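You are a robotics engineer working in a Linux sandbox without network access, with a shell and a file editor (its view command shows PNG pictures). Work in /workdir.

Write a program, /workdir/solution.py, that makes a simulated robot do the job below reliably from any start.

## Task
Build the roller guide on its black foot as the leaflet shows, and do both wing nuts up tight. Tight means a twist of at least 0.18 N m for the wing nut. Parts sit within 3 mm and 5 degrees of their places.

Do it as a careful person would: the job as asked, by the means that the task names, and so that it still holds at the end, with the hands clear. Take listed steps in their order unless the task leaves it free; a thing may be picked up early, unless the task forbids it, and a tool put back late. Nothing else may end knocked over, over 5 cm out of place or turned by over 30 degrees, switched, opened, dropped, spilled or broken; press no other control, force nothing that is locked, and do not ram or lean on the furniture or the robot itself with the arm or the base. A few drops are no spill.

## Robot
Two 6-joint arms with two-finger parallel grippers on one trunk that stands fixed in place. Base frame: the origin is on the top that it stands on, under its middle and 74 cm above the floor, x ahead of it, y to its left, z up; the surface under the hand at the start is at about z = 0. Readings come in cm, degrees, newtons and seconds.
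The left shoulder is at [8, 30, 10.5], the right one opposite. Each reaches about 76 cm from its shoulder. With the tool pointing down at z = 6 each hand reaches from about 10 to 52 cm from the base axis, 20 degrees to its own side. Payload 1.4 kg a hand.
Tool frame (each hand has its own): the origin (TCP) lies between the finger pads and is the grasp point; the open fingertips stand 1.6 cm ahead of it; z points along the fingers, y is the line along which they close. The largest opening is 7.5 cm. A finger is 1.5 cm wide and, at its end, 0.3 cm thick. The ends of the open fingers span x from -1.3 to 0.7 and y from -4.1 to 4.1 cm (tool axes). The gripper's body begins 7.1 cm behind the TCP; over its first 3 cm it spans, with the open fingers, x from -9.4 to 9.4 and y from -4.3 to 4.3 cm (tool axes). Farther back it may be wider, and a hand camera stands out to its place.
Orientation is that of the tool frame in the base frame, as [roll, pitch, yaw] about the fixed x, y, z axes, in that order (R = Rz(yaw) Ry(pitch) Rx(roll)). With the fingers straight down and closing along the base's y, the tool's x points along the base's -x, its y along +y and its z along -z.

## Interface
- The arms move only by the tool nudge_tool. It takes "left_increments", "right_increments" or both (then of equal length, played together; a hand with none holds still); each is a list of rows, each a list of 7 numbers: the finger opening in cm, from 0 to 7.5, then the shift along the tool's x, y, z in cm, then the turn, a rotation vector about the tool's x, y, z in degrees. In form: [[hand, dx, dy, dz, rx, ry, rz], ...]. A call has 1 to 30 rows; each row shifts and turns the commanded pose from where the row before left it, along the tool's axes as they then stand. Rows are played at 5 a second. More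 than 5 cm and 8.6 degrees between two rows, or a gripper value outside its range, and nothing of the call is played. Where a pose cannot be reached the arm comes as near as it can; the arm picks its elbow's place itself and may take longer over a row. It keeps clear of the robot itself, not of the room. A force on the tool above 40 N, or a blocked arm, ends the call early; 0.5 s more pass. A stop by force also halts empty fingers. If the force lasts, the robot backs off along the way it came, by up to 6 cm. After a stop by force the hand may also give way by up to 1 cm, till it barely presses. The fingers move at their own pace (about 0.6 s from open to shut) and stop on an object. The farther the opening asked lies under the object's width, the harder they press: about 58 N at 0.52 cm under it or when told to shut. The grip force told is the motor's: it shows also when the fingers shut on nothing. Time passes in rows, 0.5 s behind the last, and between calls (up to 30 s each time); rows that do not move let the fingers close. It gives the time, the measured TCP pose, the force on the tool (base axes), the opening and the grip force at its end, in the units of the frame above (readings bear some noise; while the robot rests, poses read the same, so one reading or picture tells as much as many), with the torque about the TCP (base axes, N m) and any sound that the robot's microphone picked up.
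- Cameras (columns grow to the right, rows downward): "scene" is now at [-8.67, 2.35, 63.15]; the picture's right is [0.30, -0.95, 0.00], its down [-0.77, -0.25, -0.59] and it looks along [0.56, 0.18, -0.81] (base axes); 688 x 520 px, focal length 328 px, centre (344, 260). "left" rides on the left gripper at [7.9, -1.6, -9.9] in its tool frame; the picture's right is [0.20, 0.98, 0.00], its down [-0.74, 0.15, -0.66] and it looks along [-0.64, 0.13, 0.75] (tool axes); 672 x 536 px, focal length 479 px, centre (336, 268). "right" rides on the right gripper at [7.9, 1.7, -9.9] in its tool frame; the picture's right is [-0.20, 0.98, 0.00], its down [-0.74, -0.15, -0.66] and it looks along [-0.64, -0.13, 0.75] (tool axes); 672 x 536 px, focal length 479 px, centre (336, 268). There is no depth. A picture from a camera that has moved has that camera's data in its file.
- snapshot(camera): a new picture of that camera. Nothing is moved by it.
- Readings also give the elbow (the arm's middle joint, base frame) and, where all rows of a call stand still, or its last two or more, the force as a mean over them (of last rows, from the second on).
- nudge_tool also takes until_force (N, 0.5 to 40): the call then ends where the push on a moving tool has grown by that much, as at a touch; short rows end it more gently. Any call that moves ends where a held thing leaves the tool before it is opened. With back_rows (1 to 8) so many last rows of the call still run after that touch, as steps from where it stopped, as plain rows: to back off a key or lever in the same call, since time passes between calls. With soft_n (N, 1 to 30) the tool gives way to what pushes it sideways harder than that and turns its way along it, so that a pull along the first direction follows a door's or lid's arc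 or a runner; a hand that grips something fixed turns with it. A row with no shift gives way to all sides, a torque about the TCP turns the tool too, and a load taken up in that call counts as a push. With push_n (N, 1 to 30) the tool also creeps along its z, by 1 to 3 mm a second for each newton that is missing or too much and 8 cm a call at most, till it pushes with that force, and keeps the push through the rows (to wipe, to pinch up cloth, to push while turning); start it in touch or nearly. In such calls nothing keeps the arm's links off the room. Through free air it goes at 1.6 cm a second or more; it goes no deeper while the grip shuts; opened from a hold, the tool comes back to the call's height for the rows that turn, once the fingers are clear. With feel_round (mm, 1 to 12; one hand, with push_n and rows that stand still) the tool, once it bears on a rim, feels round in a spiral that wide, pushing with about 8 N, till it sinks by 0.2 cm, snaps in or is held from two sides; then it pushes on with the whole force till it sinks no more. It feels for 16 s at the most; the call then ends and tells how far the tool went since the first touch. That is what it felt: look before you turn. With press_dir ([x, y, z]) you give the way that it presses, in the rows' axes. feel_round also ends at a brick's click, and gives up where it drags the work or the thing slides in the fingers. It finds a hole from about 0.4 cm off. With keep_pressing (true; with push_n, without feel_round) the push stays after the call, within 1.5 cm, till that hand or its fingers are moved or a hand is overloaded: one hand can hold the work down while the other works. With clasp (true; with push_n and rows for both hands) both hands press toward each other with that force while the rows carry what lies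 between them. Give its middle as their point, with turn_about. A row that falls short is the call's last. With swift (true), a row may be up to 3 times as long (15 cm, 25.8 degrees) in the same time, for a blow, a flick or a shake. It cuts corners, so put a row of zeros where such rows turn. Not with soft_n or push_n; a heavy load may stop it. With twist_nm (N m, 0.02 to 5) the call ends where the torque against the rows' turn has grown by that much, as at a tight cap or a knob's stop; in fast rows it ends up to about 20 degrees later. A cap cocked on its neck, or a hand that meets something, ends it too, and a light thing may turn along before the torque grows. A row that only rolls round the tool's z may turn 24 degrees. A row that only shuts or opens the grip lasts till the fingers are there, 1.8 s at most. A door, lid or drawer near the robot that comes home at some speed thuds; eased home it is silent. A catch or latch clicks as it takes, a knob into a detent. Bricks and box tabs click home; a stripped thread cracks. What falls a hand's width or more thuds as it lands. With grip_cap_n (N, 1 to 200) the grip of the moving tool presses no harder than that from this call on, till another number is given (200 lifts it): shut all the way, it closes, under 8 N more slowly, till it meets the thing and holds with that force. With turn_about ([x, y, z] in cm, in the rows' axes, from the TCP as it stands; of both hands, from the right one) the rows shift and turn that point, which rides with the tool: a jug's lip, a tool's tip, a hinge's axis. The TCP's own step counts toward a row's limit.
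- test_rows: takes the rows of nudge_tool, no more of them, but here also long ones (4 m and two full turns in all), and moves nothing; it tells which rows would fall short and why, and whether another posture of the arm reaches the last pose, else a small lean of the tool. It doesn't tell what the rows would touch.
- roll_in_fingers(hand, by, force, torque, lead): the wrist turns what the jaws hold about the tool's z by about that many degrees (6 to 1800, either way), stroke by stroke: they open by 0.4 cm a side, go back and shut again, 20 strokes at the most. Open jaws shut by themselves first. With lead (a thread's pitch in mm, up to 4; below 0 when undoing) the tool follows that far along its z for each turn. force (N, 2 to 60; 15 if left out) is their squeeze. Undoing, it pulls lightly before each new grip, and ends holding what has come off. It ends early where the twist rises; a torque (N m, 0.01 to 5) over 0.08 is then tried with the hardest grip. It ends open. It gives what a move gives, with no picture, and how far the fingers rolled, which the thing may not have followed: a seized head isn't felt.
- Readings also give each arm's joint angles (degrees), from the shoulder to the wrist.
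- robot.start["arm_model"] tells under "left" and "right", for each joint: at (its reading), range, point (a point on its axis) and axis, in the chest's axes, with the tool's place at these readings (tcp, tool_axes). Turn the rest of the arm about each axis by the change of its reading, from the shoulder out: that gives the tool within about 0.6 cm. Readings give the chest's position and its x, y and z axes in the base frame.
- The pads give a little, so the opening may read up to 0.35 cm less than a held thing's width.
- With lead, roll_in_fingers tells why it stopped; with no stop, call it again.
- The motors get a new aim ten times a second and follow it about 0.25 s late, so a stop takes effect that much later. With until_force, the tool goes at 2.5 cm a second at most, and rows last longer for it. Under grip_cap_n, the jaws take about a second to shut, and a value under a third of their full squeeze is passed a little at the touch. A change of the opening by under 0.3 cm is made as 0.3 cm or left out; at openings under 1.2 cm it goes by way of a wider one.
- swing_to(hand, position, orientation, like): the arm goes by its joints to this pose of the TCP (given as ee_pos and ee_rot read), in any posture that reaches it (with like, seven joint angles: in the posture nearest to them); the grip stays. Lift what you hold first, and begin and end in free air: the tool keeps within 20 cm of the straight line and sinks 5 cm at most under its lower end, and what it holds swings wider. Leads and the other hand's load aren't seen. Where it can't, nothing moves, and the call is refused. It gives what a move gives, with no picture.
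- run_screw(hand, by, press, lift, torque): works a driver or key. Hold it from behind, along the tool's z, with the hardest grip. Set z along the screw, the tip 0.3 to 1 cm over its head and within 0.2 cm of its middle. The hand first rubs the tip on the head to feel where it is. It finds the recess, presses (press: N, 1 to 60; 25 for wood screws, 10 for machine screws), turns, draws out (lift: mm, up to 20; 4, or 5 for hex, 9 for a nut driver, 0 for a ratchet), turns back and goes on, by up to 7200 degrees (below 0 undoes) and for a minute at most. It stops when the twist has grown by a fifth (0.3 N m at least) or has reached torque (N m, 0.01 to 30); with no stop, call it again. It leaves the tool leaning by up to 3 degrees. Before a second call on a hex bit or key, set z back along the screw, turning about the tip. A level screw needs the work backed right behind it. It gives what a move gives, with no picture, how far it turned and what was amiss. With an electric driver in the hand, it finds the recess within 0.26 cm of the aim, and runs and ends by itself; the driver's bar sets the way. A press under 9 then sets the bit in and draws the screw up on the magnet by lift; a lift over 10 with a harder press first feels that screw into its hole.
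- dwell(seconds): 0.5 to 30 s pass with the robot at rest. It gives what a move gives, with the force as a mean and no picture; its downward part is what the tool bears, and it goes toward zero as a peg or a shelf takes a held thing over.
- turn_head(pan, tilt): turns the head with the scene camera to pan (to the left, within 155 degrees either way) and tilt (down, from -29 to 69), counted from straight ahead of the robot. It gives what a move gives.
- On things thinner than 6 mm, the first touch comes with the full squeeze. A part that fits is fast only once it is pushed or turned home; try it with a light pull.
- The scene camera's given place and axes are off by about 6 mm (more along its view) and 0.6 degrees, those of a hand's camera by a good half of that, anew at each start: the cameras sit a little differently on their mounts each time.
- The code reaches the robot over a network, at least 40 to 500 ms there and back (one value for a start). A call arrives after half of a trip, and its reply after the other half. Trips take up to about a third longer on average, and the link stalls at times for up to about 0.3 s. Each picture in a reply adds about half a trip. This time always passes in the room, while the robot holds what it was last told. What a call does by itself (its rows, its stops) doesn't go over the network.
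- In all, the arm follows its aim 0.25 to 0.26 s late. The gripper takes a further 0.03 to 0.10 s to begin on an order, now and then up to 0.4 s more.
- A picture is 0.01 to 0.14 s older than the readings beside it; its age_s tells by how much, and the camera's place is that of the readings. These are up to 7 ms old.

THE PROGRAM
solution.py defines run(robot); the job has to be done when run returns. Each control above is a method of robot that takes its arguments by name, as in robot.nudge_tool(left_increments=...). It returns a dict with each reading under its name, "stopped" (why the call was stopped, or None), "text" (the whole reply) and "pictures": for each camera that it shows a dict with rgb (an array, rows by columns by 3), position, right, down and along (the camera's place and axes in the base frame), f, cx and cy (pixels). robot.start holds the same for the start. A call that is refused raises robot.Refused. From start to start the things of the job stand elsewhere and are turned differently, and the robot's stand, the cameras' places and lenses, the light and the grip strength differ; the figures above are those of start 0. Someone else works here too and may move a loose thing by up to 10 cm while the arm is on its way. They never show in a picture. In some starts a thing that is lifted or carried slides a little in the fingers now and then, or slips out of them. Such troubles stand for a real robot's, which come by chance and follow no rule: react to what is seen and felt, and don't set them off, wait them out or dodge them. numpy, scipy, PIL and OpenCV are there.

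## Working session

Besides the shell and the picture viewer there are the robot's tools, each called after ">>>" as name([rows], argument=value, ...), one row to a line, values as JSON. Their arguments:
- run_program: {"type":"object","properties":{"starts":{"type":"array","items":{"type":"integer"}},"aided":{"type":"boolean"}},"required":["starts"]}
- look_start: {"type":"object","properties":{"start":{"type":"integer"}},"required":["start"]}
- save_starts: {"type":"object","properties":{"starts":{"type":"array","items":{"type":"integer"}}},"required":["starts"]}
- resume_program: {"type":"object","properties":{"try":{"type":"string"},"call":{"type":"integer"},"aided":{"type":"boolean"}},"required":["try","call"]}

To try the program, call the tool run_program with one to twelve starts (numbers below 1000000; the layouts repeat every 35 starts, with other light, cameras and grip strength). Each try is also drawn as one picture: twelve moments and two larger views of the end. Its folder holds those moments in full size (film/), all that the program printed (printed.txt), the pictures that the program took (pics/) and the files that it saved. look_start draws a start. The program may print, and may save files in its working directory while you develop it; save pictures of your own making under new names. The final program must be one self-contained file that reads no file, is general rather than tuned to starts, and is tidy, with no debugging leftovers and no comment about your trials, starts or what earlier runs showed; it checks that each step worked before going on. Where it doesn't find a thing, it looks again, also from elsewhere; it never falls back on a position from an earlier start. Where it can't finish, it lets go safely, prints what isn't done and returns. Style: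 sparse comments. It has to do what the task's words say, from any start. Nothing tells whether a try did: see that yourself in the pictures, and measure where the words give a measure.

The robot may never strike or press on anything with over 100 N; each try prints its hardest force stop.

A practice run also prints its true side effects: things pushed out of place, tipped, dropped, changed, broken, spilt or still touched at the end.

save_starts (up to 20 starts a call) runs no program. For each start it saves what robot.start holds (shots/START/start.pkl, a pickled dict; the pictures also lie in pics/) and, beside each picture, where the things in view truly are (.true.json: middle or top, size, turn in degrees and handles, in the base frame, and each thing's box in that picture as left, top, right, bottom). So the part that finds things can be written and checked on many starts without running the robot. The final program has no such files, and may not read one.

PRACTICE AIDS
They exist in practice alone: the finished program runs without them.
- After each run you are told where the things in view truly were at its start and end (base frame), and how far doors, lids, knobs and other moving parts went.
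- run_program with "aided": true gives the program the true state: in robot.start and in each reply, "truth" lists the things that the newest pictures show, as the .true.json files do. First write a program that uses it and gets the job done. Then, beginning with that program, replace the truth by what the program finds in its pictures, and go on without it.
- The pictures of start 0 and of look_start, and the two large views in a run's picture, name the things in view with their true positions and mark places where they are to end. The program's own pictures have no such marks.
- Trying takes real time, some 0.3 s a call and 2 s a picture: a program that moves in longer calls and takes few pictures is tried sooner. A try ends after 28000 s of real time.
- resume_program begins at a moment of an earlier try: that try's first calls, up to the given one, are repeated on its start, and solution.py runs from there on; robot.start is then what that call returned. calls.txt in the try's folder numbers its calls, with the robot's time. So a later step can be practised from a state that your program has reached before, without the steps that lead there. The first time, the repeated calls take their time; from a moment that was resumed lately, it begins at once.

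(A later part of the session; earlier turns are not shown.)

```bash
cd /workdir; ls; wc -l dev/src/*; for d in runs/038_*; do echo "== $d"; grep -E "SETBACK|STOP|tight" $d/say.txt | cut -c1-200 | head -12; done
```

```text
__pycache__
dev
pics
runs
shots
solution.py
start0
v
v.png
   121 dev/src/a_base.py
   156 dev/src/b_shapes.py
   323 dev/src/c_belief.py
   118 dev/src/d_arm.py
   132 dev/src/e_motion.py
    77 dev/src/f_view.py
   124 dev/src/g_space.py
   218 dev/src/h_spot.py
   166 dev/src/i_plan.py
   354 dev/src/j_bench.py
   645 dev/src/k_job.py
  2434 total
== runs/038_start101
249  472 SETBACK no roller was seen
511 1023    tight 0.17 0.11 0.23 0.36 (0.2) 0.56 (0.1) [-1.3 -3.5 16. ]
664 1372    tight 0.16 0.14 0.34 0.36 (0.2) 0.64 (0.1) [-1.4  1.9 16.3]
678 1393    tight 0.08 0.46 (-0.0) 0.64 (0.0) [ 1.9 -1.4 20.5]
690 1413    tight 0.12 0.56 (0.3) [-0.7  1.4 18.4]
== runs/038_start102
 28   76 SETBACK the stand is not where it was seen
595 1393    tight 0.10 0.08 0.24 0.35 0.62 (-0.0) [-1.3  1.1 15.6]
735 1737    tight 0.09 0.13 0.33 0.36 (0.2) 0.59 (0.0) [-4.6  1.1 15.7]
749 1760    tight 0.19 0.53 (0.1) 0.51 (13.3) [-5.  -0.1 12.3]
761 1782    tight 0.19 0.58 (0.1) [-2.7  1.1 17.1]
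== runs/038_start104
513 1130    tight 0.10 0.11 0.21 0.37 (0.3) 0.52 (0.0) 0.70 (5.5) [-3.4  4.  15. ]
661 1485    tight 0.13 0.10 0.28 0.37 (0.1) 0.70 (0.1) [-3.6  4.7 16.7]
673 1505    tight 0.14 0.66 (2.0) [-0.3  1.5 15.9]
685 1524    tight 0.16 0.59 (0.2) [-4.5  2.6 15.7]
== runs/038_start71
211  466 SETBACK no bush was seen
547 1274    tight 0.14 0.09 0.15 0.13 0.25 0.33 0.48 (0.2) 0.64 (0.1) [ 2.6 -1.4 17.7]
689 1614    tight 0.12 0.19 0.29 0.42 (0.1) 0.64 (0.1) [-0.5  0.9 17. ]
701 1634    tight 0.18 0.84 (0.2) [ 1.9  1.2 20.9]
713 1654    tight 0.18 0.61 (0.1) [-3.1  1.5 16.9]
== runs/038_start75
189  351 SETBACK no bush was seen
527 1029    tight 0.06 0.18 0.34 0.38 (0.4) 0.63 (0.2) [-2.3  3.6 15. ]
676 1338    tight 0.17 0.11 0.34 0.44 (-0.6) 0.57 (0.6) [-2.6  1.5 15.3]
688 1353    tight 0.20 0.65 (0.2) [-0.7  2.6 15.4]
700 1369    tight 0.15 0.58 (0.2) [-0.9  2.9 16.8]
== runs/038_start82
214  512 SETBACK the left arm was stopped: left hand out of reach, approached as far as the arm can
560 1182    tight 0.13 0.13 0.24 0.34 0.54 (0.2) 0.62 (1.7) [-0.7  1.5 18.3]
715 1530    tight 0.17 0.11 0.22 0.40 (0.1) 0.56 (0.1) [-1.8  1.6 15.7]
727 1546    tight 0.11 0.64 (0.3) [-0.6  2.3 16.1]
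739 1562    tight 0.16 0.57 (0.2) [-2.6  2.1 15.9]
== runs/038_start88
499  935    tight 0.17 0.14 0.25 0.38 (0.2) 0.60 (0.0) [-1.2  2.5 16.7]
656 1279    tight 0.13 0.15 0.31 0.42 (0.4) 0.61 (0.1) [-1.4  3.2 17.1]
678 1304    tight 0.18 0.55 (0.3) 0.36 (0.0) 0.43 (0.0) 0.39 (0.0) 0.44 (0.0) 0.62 (0.0) [ 1.8 -6.  18.2]
683 1310 SETBACK the foot is not where it was
703 1356    tight 0.16 0.44 (3.8) [ 1.1 -2.3 21.4]
715 1371    tight 0.19 0.58 (0.7) [ 1.9 -1.7 21.8]
== runs/038_start91
541 1182    tight 0.12 0.20 0.24 0.35 0.52 (0.2) 0.71 (0.1) [-0.9 -1.3 17.6]
700 1541    tight 0.10 0.12 0.18 0.28 0.56 (0.2) [ 1.1  1.1 18.2]
712 1560    tight 0.15 0.62 (0.2) [ 3.  -2.3 21.7]
726 1581    tight 0.09 0.55 (0.3) 0.80 (0.1) [ 0.7  4.  19.4]
== runs/038_start93
514  940    tight 0.12 0.17 0.30 0.45 (0.3) 0.56 (0.1) [-3.5  1.4 16. ]
671 1283    tight 0.16 0.17 0.24 0.40 (0.3) 0.74 (0.1) [ 0.7  2.5 17.5]
683 1298    tight 0.18 0.58 (0.3) [-4.7  2.2 15.2]
695 1313    tight 0.13 0.63 (0.2) [ 1.1  3.5 20.9]
== runs/038_start95
436  938 SETBACK the rail did not go on
614 1348    tight 0.09 0.11 0.25 0.39 (0.6) 0.54 (-0.1) 0.69 (2.2) [-1.7  1.5 16.3]
771 1727    tight 0.09 0.06 0.19 0.32 0.53 (0.2) 0.45 (7.2) [ 3.   0.5 18.8]
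783 1748    tight 0.17 0.74 (0.5) [-5.   3.4 14.6]
795 1769    tight 0.11 0.40 (3.9) [-1.5  1.8 17.7]
== runs/038_start96
210  401 SETBACK no bush where one was expected
239  485 SETBACK no bush was seen
527 1054    tight 0.14 0.11 0.21 0.38 (0.4) 0.56 (0.1) [ 0.4  1.3 15.8]
690 1419    tight 0.18 0.11 0.30 0.32 0.54 (0.1) 0.77 (0.1) [-0.8  1.5 15.8]
704 1435    tight 0.12 0.46 (0.1) 0.68 (2.7) [-1.1  1.6 16.3]
716 1450    tight 0.13 0.72 (0.5) [ 1.8  2.5 18. ]
== runs/038_start99
503  902    tight 0.15 0.17 0.28 0.51 (0.4) 0.66 (0.1) [-5.9  3.7 14.5]
506  906 SETBACK no nut was seen
531 1028 SETBACK the right arm was stopped: right hand out of reach, approached as far as the arm can
680 1394    tight 0.17 0.14 0.23 0.42 (0.3) 0.63 (0.1) [-0.7  1.7 17.1]
692 1409    tight 0.15 0.69 (0.9) [ 0.9  0.3 17.9]
704 1423    tight 0.20 0.57 (0.2) [-2.2  1.9 15.6]
```

```bash
cd /workdir; cat dev/src/a_base.py dev/src/b_shapes.py; cat dev/debug.py dev/harness.py
```

```text
"""Builds the roller guide on its foot and tightens both wing nuts.

Lengths are in cm and angles in radians. Poses are 4 x 4 matrices in the base frame. One Kalman
filter holds the arms' kinematic errors, the hand cameras' mounts and the pose of every thing; it
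is fed by fitting the things' outlines to the hand cameras' pictures.
"""
import itertools
from collections import namedtuple

import cv2
import numpy as np
from scipy.spatial import ConvexHull, KDTree
from scipy.spatial.transform import Rotation

DEG = np.pi / 180
X, Y, Z = np.eye(3)


class Setback(Exception):
    """A step did not work and may be tried again."""


class Lost(Setback):
    """A thing is not where it was thought to be."""


# ---------------------------------------------------------------- poses

def turn(vector):
    vector = np.asarray(vector, float)
    return Rotation.from_rotvec(vector.reshape(-1, 3)).as_matrix().reshape(vector.shape + (3,))


def turn_vector(R):
    return Rotation.from_matrix(R.reshape(-1, 3, 3)).as_rotvec().reshape(R.shape[:-1])


def frame(place=(0, 0, 0), R=np.eye(3)):
    place = np.asarray(place, float)
    T = np.zeros(np.broadcast_shapes(place.shape[:-1], R.shape[:-2]) + (4, 4))
    T[..., :3, :3], T[..., :3, 3], T[..., 3, 3] = R, place, 1
    return T


def hinge(axis, angle):
    """Pose that turns about coordinate axis 0, 1 or 2."""
    i, j = (axis + 1) % 3, (axis + 2) % 3
    T = np.zeros(np.shape(angle) + (4, 4)) + np.eye(4)
    T[..., i, i] = T[..., j, j] = np.cos(angle)
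    T[..., j, i], T[..., i, j] = np.sin(angle), -np.sin(angle)
    return T


def inverse(T):
    R = np.swapaxes(T[..., :3, :3], -1, -2)
    return frame(-(R @ T[..., :3, 3:])[..., 0], R)


def small(d):
    """Pose of a six-vector: shift, then rotation vector."""
    return frame(d[..., :3], turn(d[..., 3:]))


def gap(A, B):
    """The six-vector d with A = B @ small(d)."""
    D = inverse(B) @ A
    return np.concatenate([D[..., :3, 3], turn_vector(D[..., :3, :3])], -1)


def apply(T, points):
    return points @ np.swapaxes(T[..., :3, :3], -1, -2) + T[..., None, :3, 3]


def standing(x, y, z=0.0, yaw=0.0):
    return frame((x, y, z)) @ hinge(2, yaw)


def raised(T, height):
    return frame(np.multiply.outer(height, Z)) @ T


def heading(T):
    return np.arctan2(T[..., 1, 0], T[..., 0, 0])


def tool_yaw(T):
    """The yaw of a tool with level jaws, as pointing takes it."""
    return np.arctan2(-T[..., 0, 1], T[..., 1, 1])


def tool_pitch(T):
    """How far the fingers of a tool with level jaws are swung from straight down."""
    return np.arctan2(-T[..., 2, 0], -T[..., 2, 2])


def nearest_twin(T, like):
    """Of a pose and the one turned by half a turn, the one more like another."""
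    return T if T[:3, 0] @ like[:3, 0] > 0 else T @ hinge(2, np.pi)


def lean(T):
    return np.arccos(np.clip(T[..., 2, 2], -1, 1))


def pointing(yaw, pitch):
    """Tool orientation with level jaws, the fingers swung from straight down toward yaw."""
    return hinge(2, yaw) @ hinge(1, np.pi - np.asarray(pitch))


def wrap(angle, period=2 * np.pi):
    return (angle + period / 2) % period - period / 2


def norm(v):
    return np.linalg.norm(v, axis=-1)


def unit(v):
    return v / np.maximum(norm(v), 1e-9)[..., None]


# ---------------------------------------------------------------- shapes

class Solid:
    """A convex solid."""

    def __init__(self, *corners):
        self.corners = np.vstack(corners).astype(float)
        self.hull = ConvexHull(self.corners)
        self.planes = np.unique(self.hull.equations.round(5), axis=0)

    def distance(self, points):
        return (points @ self.planes[:, :3].T + self.planes[:, 3]).max(-1)

    def hides(self, points, eye, grow=-0.04):
        """Whether the solid lies between the eye and each point."""
        at_eye = self.planes[:, :3] @ eye + self.planes[:, 3] - grow
        rate = (points - eye) @ self.planes[:, :3].T
        crossing = -at_eye / np.where(np.abs(rate) < 1e-9, 1e-9, rate)
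        enter = np.where(rate < 0, crossing, 0).max(1)
        return enter < np.where(rate >= 0, crossing, 1).min(1).clip(max=1)

    def edges(self):
        """Each edge as its two ends and the normals of its two faces."""
        hull = self.hull
        for face, others in enumerate(hull.neighbors):
            for k, other in enumerate(others):
                normals = hull.equations[[face, other], :3]
                if other > face and normals[0] @ normals[1] < 0.9999:
                    yield (*self.corners[np.delete(hull.simplices[face], k)], *normals)

    def skin(self, spacing):
        """Points spread over the surface."""
        points = []
        for a, b, c in self.corners[self.hull.simplices]:
            n = int(max(norm(b - a), norm(c - a), norm(c - b)) / spacing * 1.5) + 1
            u, v = np.array([(i, j) for i in range(n + 1) for j in range(n + 1 - i)]).T / n
            points.append(a + np.outer(u, b - a) + np.outer(v, c - a))
        points = np.vstack(points)
        return points[np.unique((points / spacing).round(), axis=0, return_index=True)[1]]


def circle(radius, z, x=0.0, y=0.0, sides=32):
    a = np.arange(sides) * 2 * np.pi / sides
    return np.c_[x + radius * np.cos(a), y + radius * np.sin(a), np.full(sides, z)]


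def rod(radius, low, high, x=0.0, y=0.0, chamfer=0.0, sides=32):
    rings = [(radius, low + chamfer), (radius, high - chamfer)]
    if chamfer:
        rings += [(radius - chamfer, low), (radius - chamfer, high)]
    return Solid(*(circle(r, z, x, y, sides) for r, z in rings))


def slab(length, width, low, high, corner=0.3):
    ring = circle(corner, 0, sides=16) @ turn(np.pi / 16 * Z) / np.cos(np.pi / 16)
    ring += np.sign(ring) * (length / 2 - corner, width / 2 - corner, 0)
    return Solid(ring + low * Z, ring + high * Z)


def box(xs, ys, zs):
    return Solid(list(itertools.product(xs, ys, zs)))


class Shape:
    """Convex solids plus rims, each as (circle, 1, -1 or 0 as it faces up, down or outward)."""

    def __init__(self, solids, rims=(), step=0.25, spacing=0.4):
        self.solids = solids
        self.corners = np.vstack([s.corners for s in solids])
        self.middle = (self.corners.min(0) + self.corners.max(0)) / 2
        self.radius = norm(self.corners - self.middle).max()
        self.skin = np.vstack([s.skin(spacing) for s in solids])
        pieces = [(*edge, 0) for s in solids for edge in s.edges()]
        for ring, side in rims:
            for a, b in zip(ring, np.roll(ring, -1, 0)):
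                out = unit(np.cross(b - a, Z))
                pieces.append((a, b, side * Z, out, 1) if side else (a, b, out, np.sign(a[2] - self.middle[2]) * Z, 1))
        rows = []
        for a, b, n, m, rim in pieces:
            count = int(norm(b - a) / step) + 1
            rows += [np.r_[a + (b - a) * (i + 0.5) / count, (b - a) / count, n, m, rim]
                     for i in range(count)]
        rows = np.array(rows)
        self.points, self.spans, self.left, self.right = np.split(rows[:, :12], 4, 1)
        self.rim = rows[:, 12] > 0
        self.sharp = ((self.left * self.right).sum(1) < 0.5) & ~self.rim

    def outline(self, eye):
        """The edges seen from an eye: points, spans, outward directions, how plain, and which are borders."""
        sight = unit(eye - self.points)
        left, right = (sight * self.left).sum(1), (sight * self.right).sum(1)
        border = (left * right < 0) & ~self.rim
        shown = border | (self.sharp & (left > 0) & (right > 0)) | (self.rim & (left > 0.2))
        for solid in self.solids:
            shown[shown] = ~solid.hides(self.points[shown], eye)
        outward = np.where(self.rim[:, None], -self.right, self.left + self.right)
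        plain = np.where(border | self.rim, 1.0, 0.4)
        return self.points[shown], self.spans[shown], outward[shown], plain[shown], border[shown]


def tube(radius, height, chamfer, bands=()):
    return Shape([rod(radius, 0, height, chamfer=chamfer, sides=40)], [(circle(radius, z), 0) for z in bands])


def wing(side):
    profile = [(0.7, 0.02), (0.48, 0.88), (0.91, 1.61), (1.36, 1.68), (1.6, 1.45), (1.41, 0.65)]
    return Solid([(side * x, y, z) for x, z in profile for y in (-0.15, 0.15)])


def leaflet(depth):
    """The leaflet's corners, from the middle of its lower edge, and their copies that far behind."""
    return [(x + back, y, z) for x, z in ((0, 0), (15.3, 26.4)) for y in (-21.4, 21.4) for back in (0, depth)]


def finger(side, opening):
    """A finger's solids, from sections: z, the back and front x, the inner y and the outer ones."""
    sections = [(1.45, -0.48, 0.57, 0.01, 0.25, 0.28), (0.55, -1.38, 0.57, 0.01, 0.05, 0.45),
                (-1.25, -2.95, 0.58, 0.09, 0.1, 0.76), (-4.68, -5.83, 0.59, 0.3, 1.2, 2.19),
                (-5.6, -8.8, 0.6, 0.3, 2.7, 2.6), (-7.1, -8.8, 0.6, 0.3, 2.7, 2.6)]
    rings = [[(x, side * (opening / 2 + y), z) for x, y in
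              ((back, inner), (front, inner), (back, outer_back), (front, outer_front))]
             for z, back, front, inner, outer_back, outer_front in sections]
    return [Solid(a, b) for a, b in zip(rings, rings[1:])]


OPEN = 7.5
FOOT_TOP, STUD_TOP = 1.6, 6.7
SOCKETS, STUDS = (-3.6, 0.0, 3.6), (-6.3, 6.3)
STAND_HOLES, BOARD_PEGS, TRAY_PEGS = (-4.5, 0.0, 4.5), (-5.0, 0.0, 5.0), (-2.5, 2.5)

SHAPES = {
    "foot": Shape(
        [slab(18, 8, 0, FOOT_TOP, 0.5)]
        + [rod(0.3, FOOT_TOP - 0.2, STUD_TOP, x, chamfer=0.1, sides=20) for x in STUDS],
        [(circle(r, FOOT_TOP, x, sides=24), 1) for x in SOCKETS for r in (0.44, 0.75)]
        + [(circle(0.35, FOOT_TOP, x, y, 12), 1) for x in (-7.9, 7.9) for y in (-2.9, 2.9)], 0.4),
    "axle": tube(0.4, 5.4, 0.1),
    "washer": tube(1.192, 0.3, 0.05),
    "bush": tube(0.7, 2.8, 0.08),
    "roller": tube(1.6, 2.6, 0.075, (0.3, 2.3)),
    "spacer": tube(0.65, 3.2, 0.04),
    "rail": Shape(
        [slab(14.8, 3.8, 0, 0.3), slab(14.4, 3.0, 0.1, 1.2, 0.6)],
        [(circle(0.45, 1.2, x, sides=20), 1) for x in SOCKETS]
        + [(circle(0.35, 1.2, x, sides=20), 1) for x in STUDS], 0.4),
    "nut": Shape([Solid(circle(0.72, 0), circle(0.58, 0.9)), wing(1), wing(-1)],
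                 [(circle(0.33, 0.9, sides=20), 1)], 0.15, 0.3),
    "stand": Shape([slab(14, 4.4, 0, 2.2, 0.4)], step=0.5, spacing=0.7),
    "board": Shape([slab(15, 12, 0, 0.8)] + [rod(0.75, 0.6, 1.7, x, -3, sides=16) for x in BOARD_PEGS]
                   + [rod(0.28, 0.6, 1.8, x, 3, sides=12) for x in BOARD_PEGS], step=0.5, spacing=0.7),
    "tray": Shape([slab(10, 4.4, 0, 0.8)] + [rod(0.22, 0.6, 1.8, x, sides=12) for x in TRAY_PEGS],
                  step=0.5, spacing=0.7),
    "leaflet": Shape([Solid(leaflet(0.2))], step=1.0, spacing=1.2),
    "jaws": Shape(finger(-1, OPEN)[:3] + finger(1, OPEN)[:3], step=0.1),
}
FINGERS = {side: finger(side, 0) for side in (-1, 1)}
def note(body, fit, before, drifted):
    d = gap(body.local(), before)
    say('   see', '%s %.2f/%d/%.1f' % (body.kind, fit.score, fit.length, fit.surprise), np.r_[d[:3] * 10, d[3:] / DEG].round(1), 'DRIFT %.2f' % np.ravel(drifted)[0] if drifted is not None else '')
def show(t):
    return ['none'] if not t else [t.arm.name, 'cost %.1f tilt %.0f' % (t.cost, np.arccos(np.clip(-t.grasp[2, 2], -1, 1)) / DEG), 'goal', t.goal[:3, 3]]
NAMES = {'guide foot': 'foot', 'steel axle': 'axle', 'thrust washer': 'washer', 'bronze bush': 'bush', 'guide roller': 'roller', 'spacer': 'spacer', 'top rail': 'rail', 'wing nut': 'nut'}
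def truly(job, part):
    T = PROXY.truth or []
    f = [t for t in T if t['name'] == 'guide foot']
    if f:
        F = standing(*f[0]['centre'][:2], 0, f[0]['yaw'] * DEG); F = nearest_twin(F, job.foot.pose())
        c = [(apply(inverse(F), np.array([t['centre']]))[0], t) for t in T if NAMES.get(t['name']) == part.kind]
        c = [(p, t) for p, t in c if norm(p[:2] - part.local()[:2, 3]) < 2.5]
        say('TRUE', part.kind, *['%s tilt %s yaw %s' % (p.round(2), t['tilt'], t['yaw']) for p, t in c], 'foot', f[0]['centre'][:2], f[0]['yaw'])
def _miss(job, b, seat):
    P = inverse(job.seat_pose(seat, 0, 0)) @ b.pose(); return np.r_[P[:3, 3] * 10, P[:2, 2] / DEG].round(1)
Job.miss = _miss


# ======== development harness
import pickle as _pickle, sys as _sys, types as _types, traceback as _tb, time as _time, os as _os
np.set_printoptions(precision=3, suppress=True, linewidth=200)
_mod = _types.ModuleType('job'); _sys.modules['job'] = _mod
for _k, _v in list(globals().items()):
    if isinstance(_v, type) and _v.__module__ == __name__:
        _v.__module__ = 'job'; setattr(_mod, _k, _v)
LOG = []
class Proxy:
    def __init__(s, robot):
        s.robot, s.start, s.Refused, s.n, s.truth, s.time = robot, robot.start, robot.Refused, 0, robot.start.get('truth'), robot.start.get('time', 0)
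        s.rec('start', {}, robot.start)
    def rec(s, name, kw, r):
        d = {k: v for k, v in r.items() if k != 'pictures'}
        d['pictures'] = {c: {a: b for a, b in p.items() if a != 'rgb'} for c, p in r.get('pictures', {}).items()}
        d['call'], d['kw'], d['n'] = name, kw, s.n
        LOG.append(d)
        if r.get('truth'): s.truth = r['truth']
        s.time = r.get('time', s.time); s.text = r.get('text')
        if r.get('stopped'): say('STOP', r['stopped'][:90])
    def __getattr__(s, name):
        def call(**kw):
            s.n += 1
            try: r = getattr(s.robot, name)(**kw)
            except s.Refused as e:
                LOG.append(dict(call=name, kw=kw, n=s.n, refused=str(e), pictures={})); say('REFUSED', name, e); raise
            s.rec(name, kw, r)
            return r
        return call
PROXY = None
def say(*a):
    a = ['%3d %4.0f' % (PROXY.n, PROXY.time) if PROXY else ''] + [('%.2f' % x if isinstance(x, float) else x) for x in a]
    with open('say.txt', 'a') as f: print(*a, file=f)
    if str(a[1]) == 'cpu': print(*a)
class _P(_pickle.Pickler):
    def persistent_id(s, o): return 'robot' if isinstance(o, Proxy) else None
class _U(_pickle.Unpickler):
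    def persistent_load(s, k): return PROXY
def keep(job):
    with open('state%03d.pkl' % PROXY.n, 'wb') as f: _P(f).dump(job)
def restore(path):
    with open(path, 'rb') as f: j = _U(f).load()
    for b, s in zip(j.built, SEATS): b.seat = getattr(b, 'seat', None) or s
    for b in j.bodies: b.tight = getattr(b, 'tight', False); b.seat = getattr(b, 'seat', None); b.tested = getattr(b, 'tested', False)
    for a in j.arms: a.shyness = getattr(a, 'shyness', .5); a.note(PROXY.last); a.aim = None
    return j
def resumed(robot):
    import glob
    robot.last = robot.start
    if 'left_ee_pos' not in robot.start: robot.last = robot.dwell(seconds=0.5)
    return restore(RESUME)
if 'RESUME' in globals(): _Job, Job = Job, resumed
_main = run
def run(robot):
    global PROXY
    PROXY = Proxy(robot); t = _time.process_time()
    try: _main(PROXY)
    except Exception: _tb.print_exc(file=_sys.stdout)
    finally:
        _pickle.dump(LOG, open('log.pkl', 'wb')); say('cpu', _time.process_time() - t)
```

```bash
cd /workdir; cat dev/src/c_belief.py dev/src/d_arm.py
```

```text
# ---------------------------------------------------------------- estimation

class Belief:
    """Mean and covariance of all that is estimated."""

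    def __init__(self):
        self.mean, self.cov, self.spare = np.zeros(0), np.zeros((0, 0)), []

    def add(self, sigmas):
        n = len(self.mean)
        self.mean = np.pad(self.mean, (0, len(sigmas)))
        self.cov = np.pad(self.cov, (0, len(sigmas)))
        part = slice(n, len(self.mean))
        self.loosen(part, sigmas)
        return part

    def loosen(self, part, sigmas):
        self.cov[part, part] += np.diag(np.square(sigmas))

    def fade(self, part, kept, sigmas):
        """Keep a share of a part and make up the rest with fresh noise."""
        kept = np.ones(len(sigmas)) * kept
        self.mean[part] *= kept
        self.cov[part] *= kept[:, None]
        self.cov[:, part] *= kept
        self.loosen(part, np.sqrt(1 - kept ** 2) * sigmas)

    def linearised(self, pose_of):
        """A pose that depends on the state, and its derivative."""
        n = len(self.mean)
        poses = pose_of(self.mean + np.vstack([np.zeros(n), 1e-5 * np.eye(n)]))
        return poses[0], gap(poses[1:], poses[0]).T / 1e-5

    def spread(self, pose_of):
        pose, H = self.linearised(pose_of)
        return pose, H @ self.cov @ H.T

    def update(self, pose_of, fit):
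        prior = self.mean
        for _ in range(3):
            pose, H = self.linearised(pose_of)
            PH = self.cov @ H.T
            gain = PH @ np.linalg.inv(np.eye(6) + fit.information @ H @ PH)
            miss = H @ (self.mean - prior) - gap(pose, fit.pose)
            self.mean = prior + gain @ (fit.pull + fit.information @ miss)
        self.cov = self.cov - gain @ fit.information @ PH.T
        self.cov = (self.cov + self.cov.T) / 2

    def redefine(self, part, pose_of):
        """Let a part stand for the error of another pose; gives that pose."""
        pose, H = self.linearised(pose_of)
        G = np.eye(len(self.mean))
        G[part] = H
        self.cov = G @ self.cov @ G.T
        self.mean[part] = 0
        return pose


class Body:
    """A thing with its pose in the frame of its holder: the table (None), an arm or another thing."""

    def __init__(self, belief, kind, pose, sigmas, holder=None, trust=0.0):
        self.belief, self.kind, self.trust = belief, kind, trust
        self.failures, self.turned, self.tight, self.tested = 0, 0.0, False, False
        self.width = self.seat = None
        self.part = belief.spare.pop() if belief.spare else belief.add(np.zeros(6))
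        self.reset(pose, sigmas, holder)

    @property
    def shape(self):
        return SHAPES[self.kind]

    def local(self, state=None):
        state = self.belief.mean if state is None else state
        return self.origin @ small(state[..., self.part])

    def pose(self, state=None):
        return self.holder.pose(state) @ self.local(state) if self.holder else self.local(state)

    def middle(self):
        return apply(self.pose(), self.shape.middle[None])[0]

    def hand_to(self, holder):
        self.origin = self.belief.redefine(self.part, lambda state: inverse(holder.pose(state)) @ self.pose(state)
                                           if holder else self.pose(state))
        self.holder = holder

    def reframe(self, change):
        """Describe the same thing in another frame in which it looks alike."""
        self.origin = self.belief.redefine(self.part, lambda state: self.local(state) @ change)

    def reset(self, pose, sigmas, holder=None):
        self.origin, self.holder = pose, holder
        self.belief.fade(self.part, 0, np.zeros(6))
        self.loosen(sigmas)

    def noise(self, sigmas):
        """The covariance of shifts and turns that are told in the holder's axes, one by one or as rows."""
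        local = self.local()
        pivot = frame(PAD if isinstance(self.holder, Kinematics) else local[:3, 3])
        rows = np.diag(sigmas) if np.ndim(sigmas) == 1 else sigmas
        root = gap(pivot @ small(1e-3 * rows) @ inverse(pivot) @ local, local) / 1e-3
        return root.T @ root

    def loosen(self, sigmas):
        self.belief.cov[self.part, self.part] += self.noise(sigmas)


def slack(across, up=0.01, tilt=0.1, yaw=0.0):
    """Uncertainty of a standing thing, with the angles in degrees."""
    return np.array([across, across, up, tilt * DEG, tilt * DEG, yaw * DEG])


# ---------------------------------------------------------------- pictures

SEARCH_TOLERANCES = (7.0, 3.5, 1.8)


def sample(image, pixels):
    flat = np.asarray(pixels, np.float32).reshape(len(pixels), -1, 2)
    values = cv2.remap(image, flat, None, cv2.INTER_LINEAR, borderMode=cv2.BORDER_REPLICATE)
    return values.reshape(pixels.shape[:-1] + image.shape[2:])


class Picture:
    def __init__(self, data):
        axes = np.array([data["right"], data["down"], data["along"]]).T
        self.pose = frame(data["position"], turn(turn_vector(axes)))
        self.focal, self.centre = data["f"], np.array([data["cx"], data["cy"]]) - 0.5
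        self.rgb = np.asarray(data["rgb"], np.float32)[..., :3]
        self.size = np.array(self.rgb.shape[1::-1])
        smooth = cv2.GaussianBlur(self.rgb, (0, 0), 0.8)
        self.slopes = [cv2.Sobel(smooth, -1, dx, 1 - dx, ksize=1, scale=0.5) for dx in (1, 0)]
        level = cv2.GaussianBlur(smooth.mean(2), (0, 0), 3)
        self.faint = 1.0 + 0.008 * level
        log = np.log(smooth + 6)
        self.colour = np.dstack([log[..., 0] - log[..., 1], log[..., 2] - log[..., 1], log[..., 1]])
        self.wood = self.wood_colour()
        self.edge_maps, self.tints = {}, {}

    def wood_colour(self):
        """Log colour (red and blue over green, and green) of the table in this light."""
        pixels = np.mgrid[:self.size[0]:4, :self.size[1]:4].reshape(2, -1).T
        colours = self.colour[pixels[:, 1], pixels[:, 0]]
        red, blue, light = colours.T
        woody = (red - blue > 0.1) & (red < 0.22) & (blue > -0.3) & (light > 4.3)
        near = norm(self.on_plane(pixels, 0) - (25, 0, 0)) < 40
        for chosen in (woody & near, woody):
            if chosen.sum() > 300:
                return np.median(colours[chosen], 0)
        return np.array([0.08, -0.15, 5.1])

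    def tint(self, name):
        """How well each pixel has a colour, from 0 to 1."""
        if name in self.tints:
            return self.tints[name]
        red, blue, light = np.moveaxis(self.colour - self.wood, -1, 0)
        margins = {"orange": lambda: np.minimum(red - 0.19, -blue - 0.05),
                   "gold": lambda: np.minimum(-blue - 0.13, 0.27 - red),
                   "blue": lambda: blue - red - 0.5,
                   "black": lambda: np.minimum(0.5 - blue + red, np.minimum(-light - 0.3, blue) / 2),
                   "grey": lambda: np.minimum(0.55 - blue + red, np.minimum(0.16 - red, blue + 0.18))}
        return self.tints.setdefault(name, np.clip(0.5 + 10 * margins[name](), 0, 1).astype(np.float32))

    def edge_map(self, tolerance):
        """Nearness to an edge, for eight directions of its normal."""
        if tolerance not in self.edge_maps:
            gx, gy = self.slopes
            xx, yy, xy = (gx * gx).sum(2), (gy * gy).sum(2), (gx * gy).sum(2)
            strength = np.sqrt(np.hypot(xx - yy, 2 * xy)) / self.faint
            angle = np.arctan2(2 * xy, xx - yy) / 2
            u, v = np.meshgrid(*map(np.arange, self.size))
            here, step = np.dstack([u, v]), np.dstack([np.cos(angle), np.sin(angle)])
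            crest = (strength > 1.2) & (strength >= np.maximum(sample(strength, here + step),
                                                               sample(strength, here - step)))
            maps = []
            for k in range(8):
                edges = crest & (np.abs(wrap(angle - k * np.pi / 8, np.pi)) < 0.3)
                maps.append(cv2.distanceTransform((~edges).astype(np.uint8), cv2.DIST_L2, 3))
            for t in SEARCH_TOLERANCES:
                near = np.exp(-np.square(np.minimum(maps, 50) / t))
                self.edge_maps[t] = near - 0.5 * near.mean(0)
        return self.edge_maps[tolerance]

    def on_plane(self, pixels, height):
        """Where rays meet a level plane, going by the camera's given pose."""
        rays = self.rays(pixels) @ self.pose[:3, :3].T
        return self.pose[:3, 3] + rays * (height - self.pose[2, 3]) / np.minimum(rays[..., 2:], -0.01)

    def project(self, points):
        """Pixels of points in the camera's frame."""
        return self.centre + self.focal * points[..., :2] / np.maximum(points[..., 2:], 0.5)

    def rays(self, pixels):
        flat = (np.asarray(pixels) - self.centre) / self.focal
        return np.concatenate([flat, np.ones_like(flat[..., :1])], -1)

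    def inside(self, pixels, margin=3):
        return np.all((pixels > margin) & (pixels < self.size - 1 - margin), -1)

    def contrast(self, pixels, normals):
        """Strength of an edge across each normal, 1 being just noticeable."""
        gx, gy = (sample(slope, pixels) for slope in self.slopes)
        nx, ny = normals[..., :1], normals[..., 1:]
        across, along = norm(gx * nx + gy * ny), norm(gy * nx - gx * ny)
        return np.maximum(across - 0.8 * along, 0) / sample(self.faint, pixels)

    def find_edges(self, outline, reach, tint=None):
        """Distance along each normal to the likeliest edge, and its strength. At a border the tint should end."""
        steps, normals = np.arange(-reach - 1, reach + 1.01, 0.5), outline.normals[:, None]
        lines = outline.pixels[:, None] + normals * steps[:, None]
        strength = sum(self.contrast(lines + k * normals[..., ::-1] * (1, -1), normals) for k in (-1, 0, 1)) / 3
        a, b, c = strength[:, :-2], strength[:, 1:-1], strength[:, 2:]
        merit = np.sqrt(b) * np.exp(-(steps[1:-1] / reach) ** 2) * (b > a) * (b >= c)
        if tint is not None:
            drop = sample(tint, lines - 2 * normals) - sample(tint, lines + 2 * normals)
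            merit *= 1 + 4 * outline.border[:, None] * drop[:, 1:-1].clip(0)
        best = np.arange(len(lines)), merit.argmax(1)
        a, b, c = a[best], b[best], c[best]
        distance = steps[1:-1][best[1]] + 0.25 * (a - c) / np.minimum(a - 2 * b + c, -1e-6)
        return distance.clip(-reach - 1, reach + 1), b * (merit[best] > 0)


class Outline:
    """What the camera can see of a shape at a pose in the camera's frame."""

    def __init__(self, picture, shape, pose, screens):
        self.picture = picture
        points, spans, outward, plain, border = shape.outline(inverse(pose)[:3, 3])
        seen = apply(pose, points)
        pixels = picture.project(seen)
        along = picture.project(apply(pose, points + 0.01 * spans)) - pixels
        weights = 100 * norm(along) * plain
        shown = picture.inside(pixels) & (seen[:, 2] > 2)
        for solid, to_solid in screens:
            shown[shown] = ~solid.hides(apply(to_solid, seen[shown]), to_solid[:3, 3], 0.03)
        self.share = weights[shown].sum() / max(weights.sum(), 1e-9)
        normals = unit(along)[:, ::-1] * (1, -1)
        out = picture.project(apply(pose, points + 0.01 * outward)) - pixels
        normals *= np.where((normals * out).sum(1) < 0, -1, 1)[:, None]
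        self.points, self.spans, self.pixels = points[shown], spans[shown], pixels[shown]
        self.normals, self.weights, self.border = normals[shown], weights[shown], border[shown]
        self.length = self.weights.sum()

    def offsets(self, poses):
        moved = self.picture.project(apply(poses, self.points)) - self.pixels
        return (moved * self.normals).sum(-1)

    def agreement(self):
        distance, strength = self.picture.find_edges(self, 2.0)
        hit = np.exp(-(distance / 1.6) ** 2) * np.clip(strength - 0.3, 0, 1)
        return hit @ self.weights / self.length


def search(picture, shape, expected, cov, tint, rng, count=4000):
    """The likeliest poses, with their merits, among those that a covariance allows."""
    outline = Outline(picture, shape, expected, [])
    if outline.length < 30:
        return []
    chosen = np.searchsorted(np.cumsum(outline.weights), (np.arange(64) + 0.5) / 64 * outline.length)
    points, spans = outline.points[chosen], outline.spans[chosen]
    inner = shape.skin[rng.integers(len(shape.skin), size=16)]
    values, vectors = np.linalg.eigh(cov)
    root = vectors * np.sqrt(values.clip(0))
    J = outline.offsets(expected @ small(1e-3 * root.T)).T[chosen] / 1e-3
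    _, motions, basis = np.linalg.svd(J / 8, full_matrices=False)
    root = root @ basis.T
    tries = 1.4 * rng.standard_normal((count, 6)) * (motions > 1)
    for tolerance in SEARCH_TOLERANCES:
        poses = expected @ small(tries @ root.T)
        pixels = picture.project(apply(poses, points))
        along = picture.project(apply(poses, points + spans)) - pixels
        bins = np.round(np.arctan2(along[..., 0], -along[..., 1]) / np.pi * 8).astype(int) % 8
        u, v = np.moveaxis(pixels.round().clip(0, picture.size - 1).astype(int), -1, 0)
        edges = np.where(picture.inside(pixels), picture.edge_map(tolerance)[bins, v, u], 0.2).mean(1)
        colour = sample(tint, picture.project(apply(poses, inner))).mean(1)
        merits = edges * (0.3 + np.minimum(colour, 0.7)) - 0.004 * (tries ** 2).sum(1)
        order = np.argsort(-merits)
        best = []
        while len(order) and len(best) < 16:
            best.append(order[0])
            order = order[norm((tries[order] - tries[order[0]]) * motions) > tolerance]
        jitter = np.minimum(0.6 * tolerance / (motions + 1e-6), 0.7) * (motions > 0.5)
        tries = np.repeat(tries[best], count // 64, 0)
        tries += jitter * rng.standard_normal(tries.shape)
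    return [(merits[i], poses[i]) for i in best[:3]]


class Fit:
    """A shape's pose in the camera's frame, drawn from a guess toward the picture's edges."""

    def __init__(self, picture, shape, expected, cov, screens, guess=None, tint=None, reaches=(5, 3, 2)):
        shift = np.zeros(6) if guess is None else gap(guess, expected)
        self.pose, self.score, self.length, self.share, self.surprise = expected, 0.0, 0.0, 0.0, 0.0
        steps = small(1e-4 * np.eye(6))
        for reach in reaches:
            pose = expected @ small(shift)
            outline = Outline(picture, shape, pose, screens)
            if outline.length < 30:
                return
            distance, strength = picture.find_edges(outline, reach, tint)
            trust = outline.weights * np.clip(strength / 2 - 0.25, 0, 1)
            trust *= min(1 / 6, 120 / outline.length) / max(0.7, reach / 4) ** 2
            # A seventh unknown lets the whole outline swell, as blur and glare make it do.
            J = np.c_[outline.offsets(pose @ steps).T / 1e-4, np.ones(len(trust))]
            wanted = distance + J[:, :6] @ shift
            wide = np.diag(np.full(7, 0.3 ** 2))
            wide[:6, :6] = cov
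            answer = np.r_[shift, 0]
            for scale in (reach / 1.5, reach / 2.5, reach / 3.5):
                weights = trust / (1 + ((wanted - J @ answer) / scale) ** 2)
                info = J.T @ (J * weights[:, None])
                answer = wide @ np.linalg.solve(np.eye(7) + info @ wide, J.T @ (weights * wanted))
            shift = answer[:6]
        self.pose = expected @ small(shift)
        self.information = info[:6, :6] - np.outer(info[6, :6], info[6, :6]) / (info[6, 6] + 0.3 ** -2)
        self.pull = J[:, :6].T @ (weights * (wanted - J @ answer))
        self.surprise = np.sqrt(max(shift @ self.pull, 0))
        outline = Outline(picture, shape, self.pose, screens)
        self.length, self.share = outline.length, outline.share
        self.score = outline.agreement() if outline.length >= 30 else 0.0


# ---------------------------------------------------------------- arms

JOINT_AXES = (2, 1, 1, 1, 0, 2)
FRICTION_LAG = np.array([0.3, 0.62, 0.65, 0.62, 0.58, 0.42]) * DEG
BACKLASH = np.array([0.07, 0.04, 0.04, 0.06, 0.06, 0.08]) * DEG
STIFFNESS = np.array([8000, 8000, 8000, 1000, 1000, 1000])  # N cm for each radian
HIGH = np.array([0, -32, 78, 99, 0, 0]) * DEG
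PARKED = np.array([115, 10, 60, 90, 0, 0]) * DEG
MOUNT_ERROR = np.array([0.25, 0.25, 0.4, 0.35 * DEG, 0.35 * DEG, 0.35 * DEG])


def link_errors():
    sigmas = np.tile([0.03, 0.03, 0.03, 0.1 * DEG, 0.1 * DEG, 0.1 * DEG], (6, 1))
    sigmas[0] = 1.0, 1.0, 0.7, 0.4 * DEG, 0.4 * DEG, 0
    sigmas[range(6), np.add(JOINT_AXES, 3)] = np.array([1.0, 1.0, 1.5, 3.0, 1.5, 4.0]) * DEG
    return sigmas.ravel()


class Kinematics:
    """One arm, its joints counted from the upright stretched posture, and its estimated errors."""

    def __init__(self, start, name, belief):
        self.name, self.belief, self.shyness = name, belief, 0.5
        model = start["arm_model"][name]
        used = [i for i, axis in enumerate(model["axis"]) if any(axis)]
        chest = np.array(start["chest position"])
        points, axes = np.array(model["point"])[used] + chest, np.array(model["axis"])[used]
        tool = frame(model["tcp"] + chest, turn(turn_vector(np.array(model["tool_axes"]).T)))
        points[4] = points[5] = points[4] + axes[4] * ((points[5] - points[4]) @ axes[4])
        self.base = points[0]
        shoulder = points[1] - points[0]
        lengths = norm(np.diff(points, axis=0))[1:]
        self.links = np.array([self.base, (norm(shoulder[:2]), 0, shoulder[2]), *np.outer(lengths, Z),
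                               -apply(inverse(tool), points[4:5])[0]])
        now = self.joints(tool)
        signs = np.sign([T[:3, k] @ axis for T, k, axis in zip(self.chain(now), JOINT_AXES, axes)])
        ends = (np.array(model["range"])[used].T - np.array(model["at"])[used]) * DEG * signs + now
        self.low, self.high = ends.min(0), ends.max(0)
        self.low[4], self.high[4] = -78 * DEG, 78 * DEG
        self.errors = belief.add(link_errors())
        self.sag = belief.add(np.array([0.3, 0.4, 0.3, 0.3]) * DEG)
        self.lash = belief.add(BACKLASH)
        self.mount = belief.add(MOUNT_ERROR)
        self.nominal_mount = inverse(self.read_pose(start)) @ Picture(start["pictures"][name]).pose

    def read_pose(self, reply):
        turned = Rotation.from_euler("xyz", reply[self.name + "_ee_rot"], degrees=True)
        return frame(reply[self.name + "_ee_pos"], turned.as_matrix())

    def chain(self, q, errors=None):
        """Poses of the six joints and of the tool."""
        poses, T = [], np.eye(4)
        for i, axis in enumerate(JOINT_AXES):
            T = T @ frame(self.links[i])
            if errors is not None:
                T = T @ errors[..., i, :, :]
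            T = T @ hinge(axis, q[..., i])
            poses.append(T)
        return poses + [T @ frame(self.links[6])]

    def nominal(self, q):
        return self.chain(q)[-1]

    def true(self, q, state=None):
        state = self.belief.mean if state is None else state
        upper, fore, wrist = np.moveaxis(np.cumsum(q[..., 1:4], -1), -1, 0)
        loads = np.stack([np.sin(upper) + np.sin(fore), np.sin(fore) + 0.3 * np.sin(wrist),
                          np.sin(wrist) * np.cos(q[..., 4]), np.cos(wrist) * np.sin(q[..., 4])], -1)
        bent = np.pad(state[..., self.sag] * loads, [(0, 0)] * (max(q.ndim, state.ndim) - 1) + [(1, 1)])
        errors = small(state[..., self.errors].reshape(state.shape[:-1] + (6, 6)))
        return self.chain(q + bent + state[..., self.lash], errors)[-1]

    def camera_mount(self, state=None):
        state = self.belief.mean if state is None else state
        return self.nominal_mount @ small(state[..., self.mount])

    def joints(self, T):
        """Joint angles for a nominal tool pose; the elbow is straight where it is out of reach."""
        R = T[..., :3, :3]
        wrist = T[..., :3, 3] - R @ self.links[6] - self.base
        azimuth = np.arctan2(wrist[..., 1], wrist[..., 0])
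        M = hinge(2, -azimuth)[..., :3, :3] @ R
        slope = np.arctan2(M[..., 0, 2], M[..., 2, 2]) % (2 * np.pi)
        a, b, c = self.links[2:5, 2]
        out = norm(wrist[..., :2]) - self.links[1, 0] - c * np.sin(slope)
        up = wrist[..., 2] - self.links[1, 2] - c * np.cos(slope)
        elbow = np.arccos(np.clip((out ** 2 + up ** 2 - a * a - b * b) / (2 * a * b), -1, 1))
        shoulder = np.arctan2(out, up) - np.arctan2(b * np.sin(elbow), a + b * np.cos(elbow))
        return np.stack([azimuth, shoulder, elbow, slope - shoulder - elbow,
                         np.arcsin(np.clip(-M[..., 1, 2], -1, 1)),
                         np.arctan2(M[..., 1, 0], M[..., 1, 1])], -1)

    def reach(self, T, rounds=3):
        """Joint readings at which the tool truly has this pose."""
        q = self.joints(T)
        for _ in range(rounds):
            q = self.joints(T @ inverse(self.true(q)) @ self.nominal(q))
        return q

    def room(self, q):
        """Angle left to the nearest end of a joint's range, a stretched elbow counting as one."""
        low = np.maximum(self.low, np.where(np.arange(6) == 2, 10 * DEG, -np.inf))
        return np.minimum(q - low, self.high - q).min(-1)

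    def rates(self, q, points):
        """Where points of the tool are, and how they move with each joint."""
        places = apply(self.true(q + np.vstack([np.zeros(6), 1e-4 * np.eye(6)])), points)
        return places[0], np.moveaxis(places[1:] - places[0], 0, -1) / 1e-4

    def lowered(self, q, points, height):
        """The posture in which the shoulder alone has brought points of the tool to a height."""
        q = q.copy()
        for _ in range(2):
            places, rates = self.rates(q, points)
            q[1] += (height - places[:, 2].mean()) / rates[:, 2, 1].mean()
        return q
```

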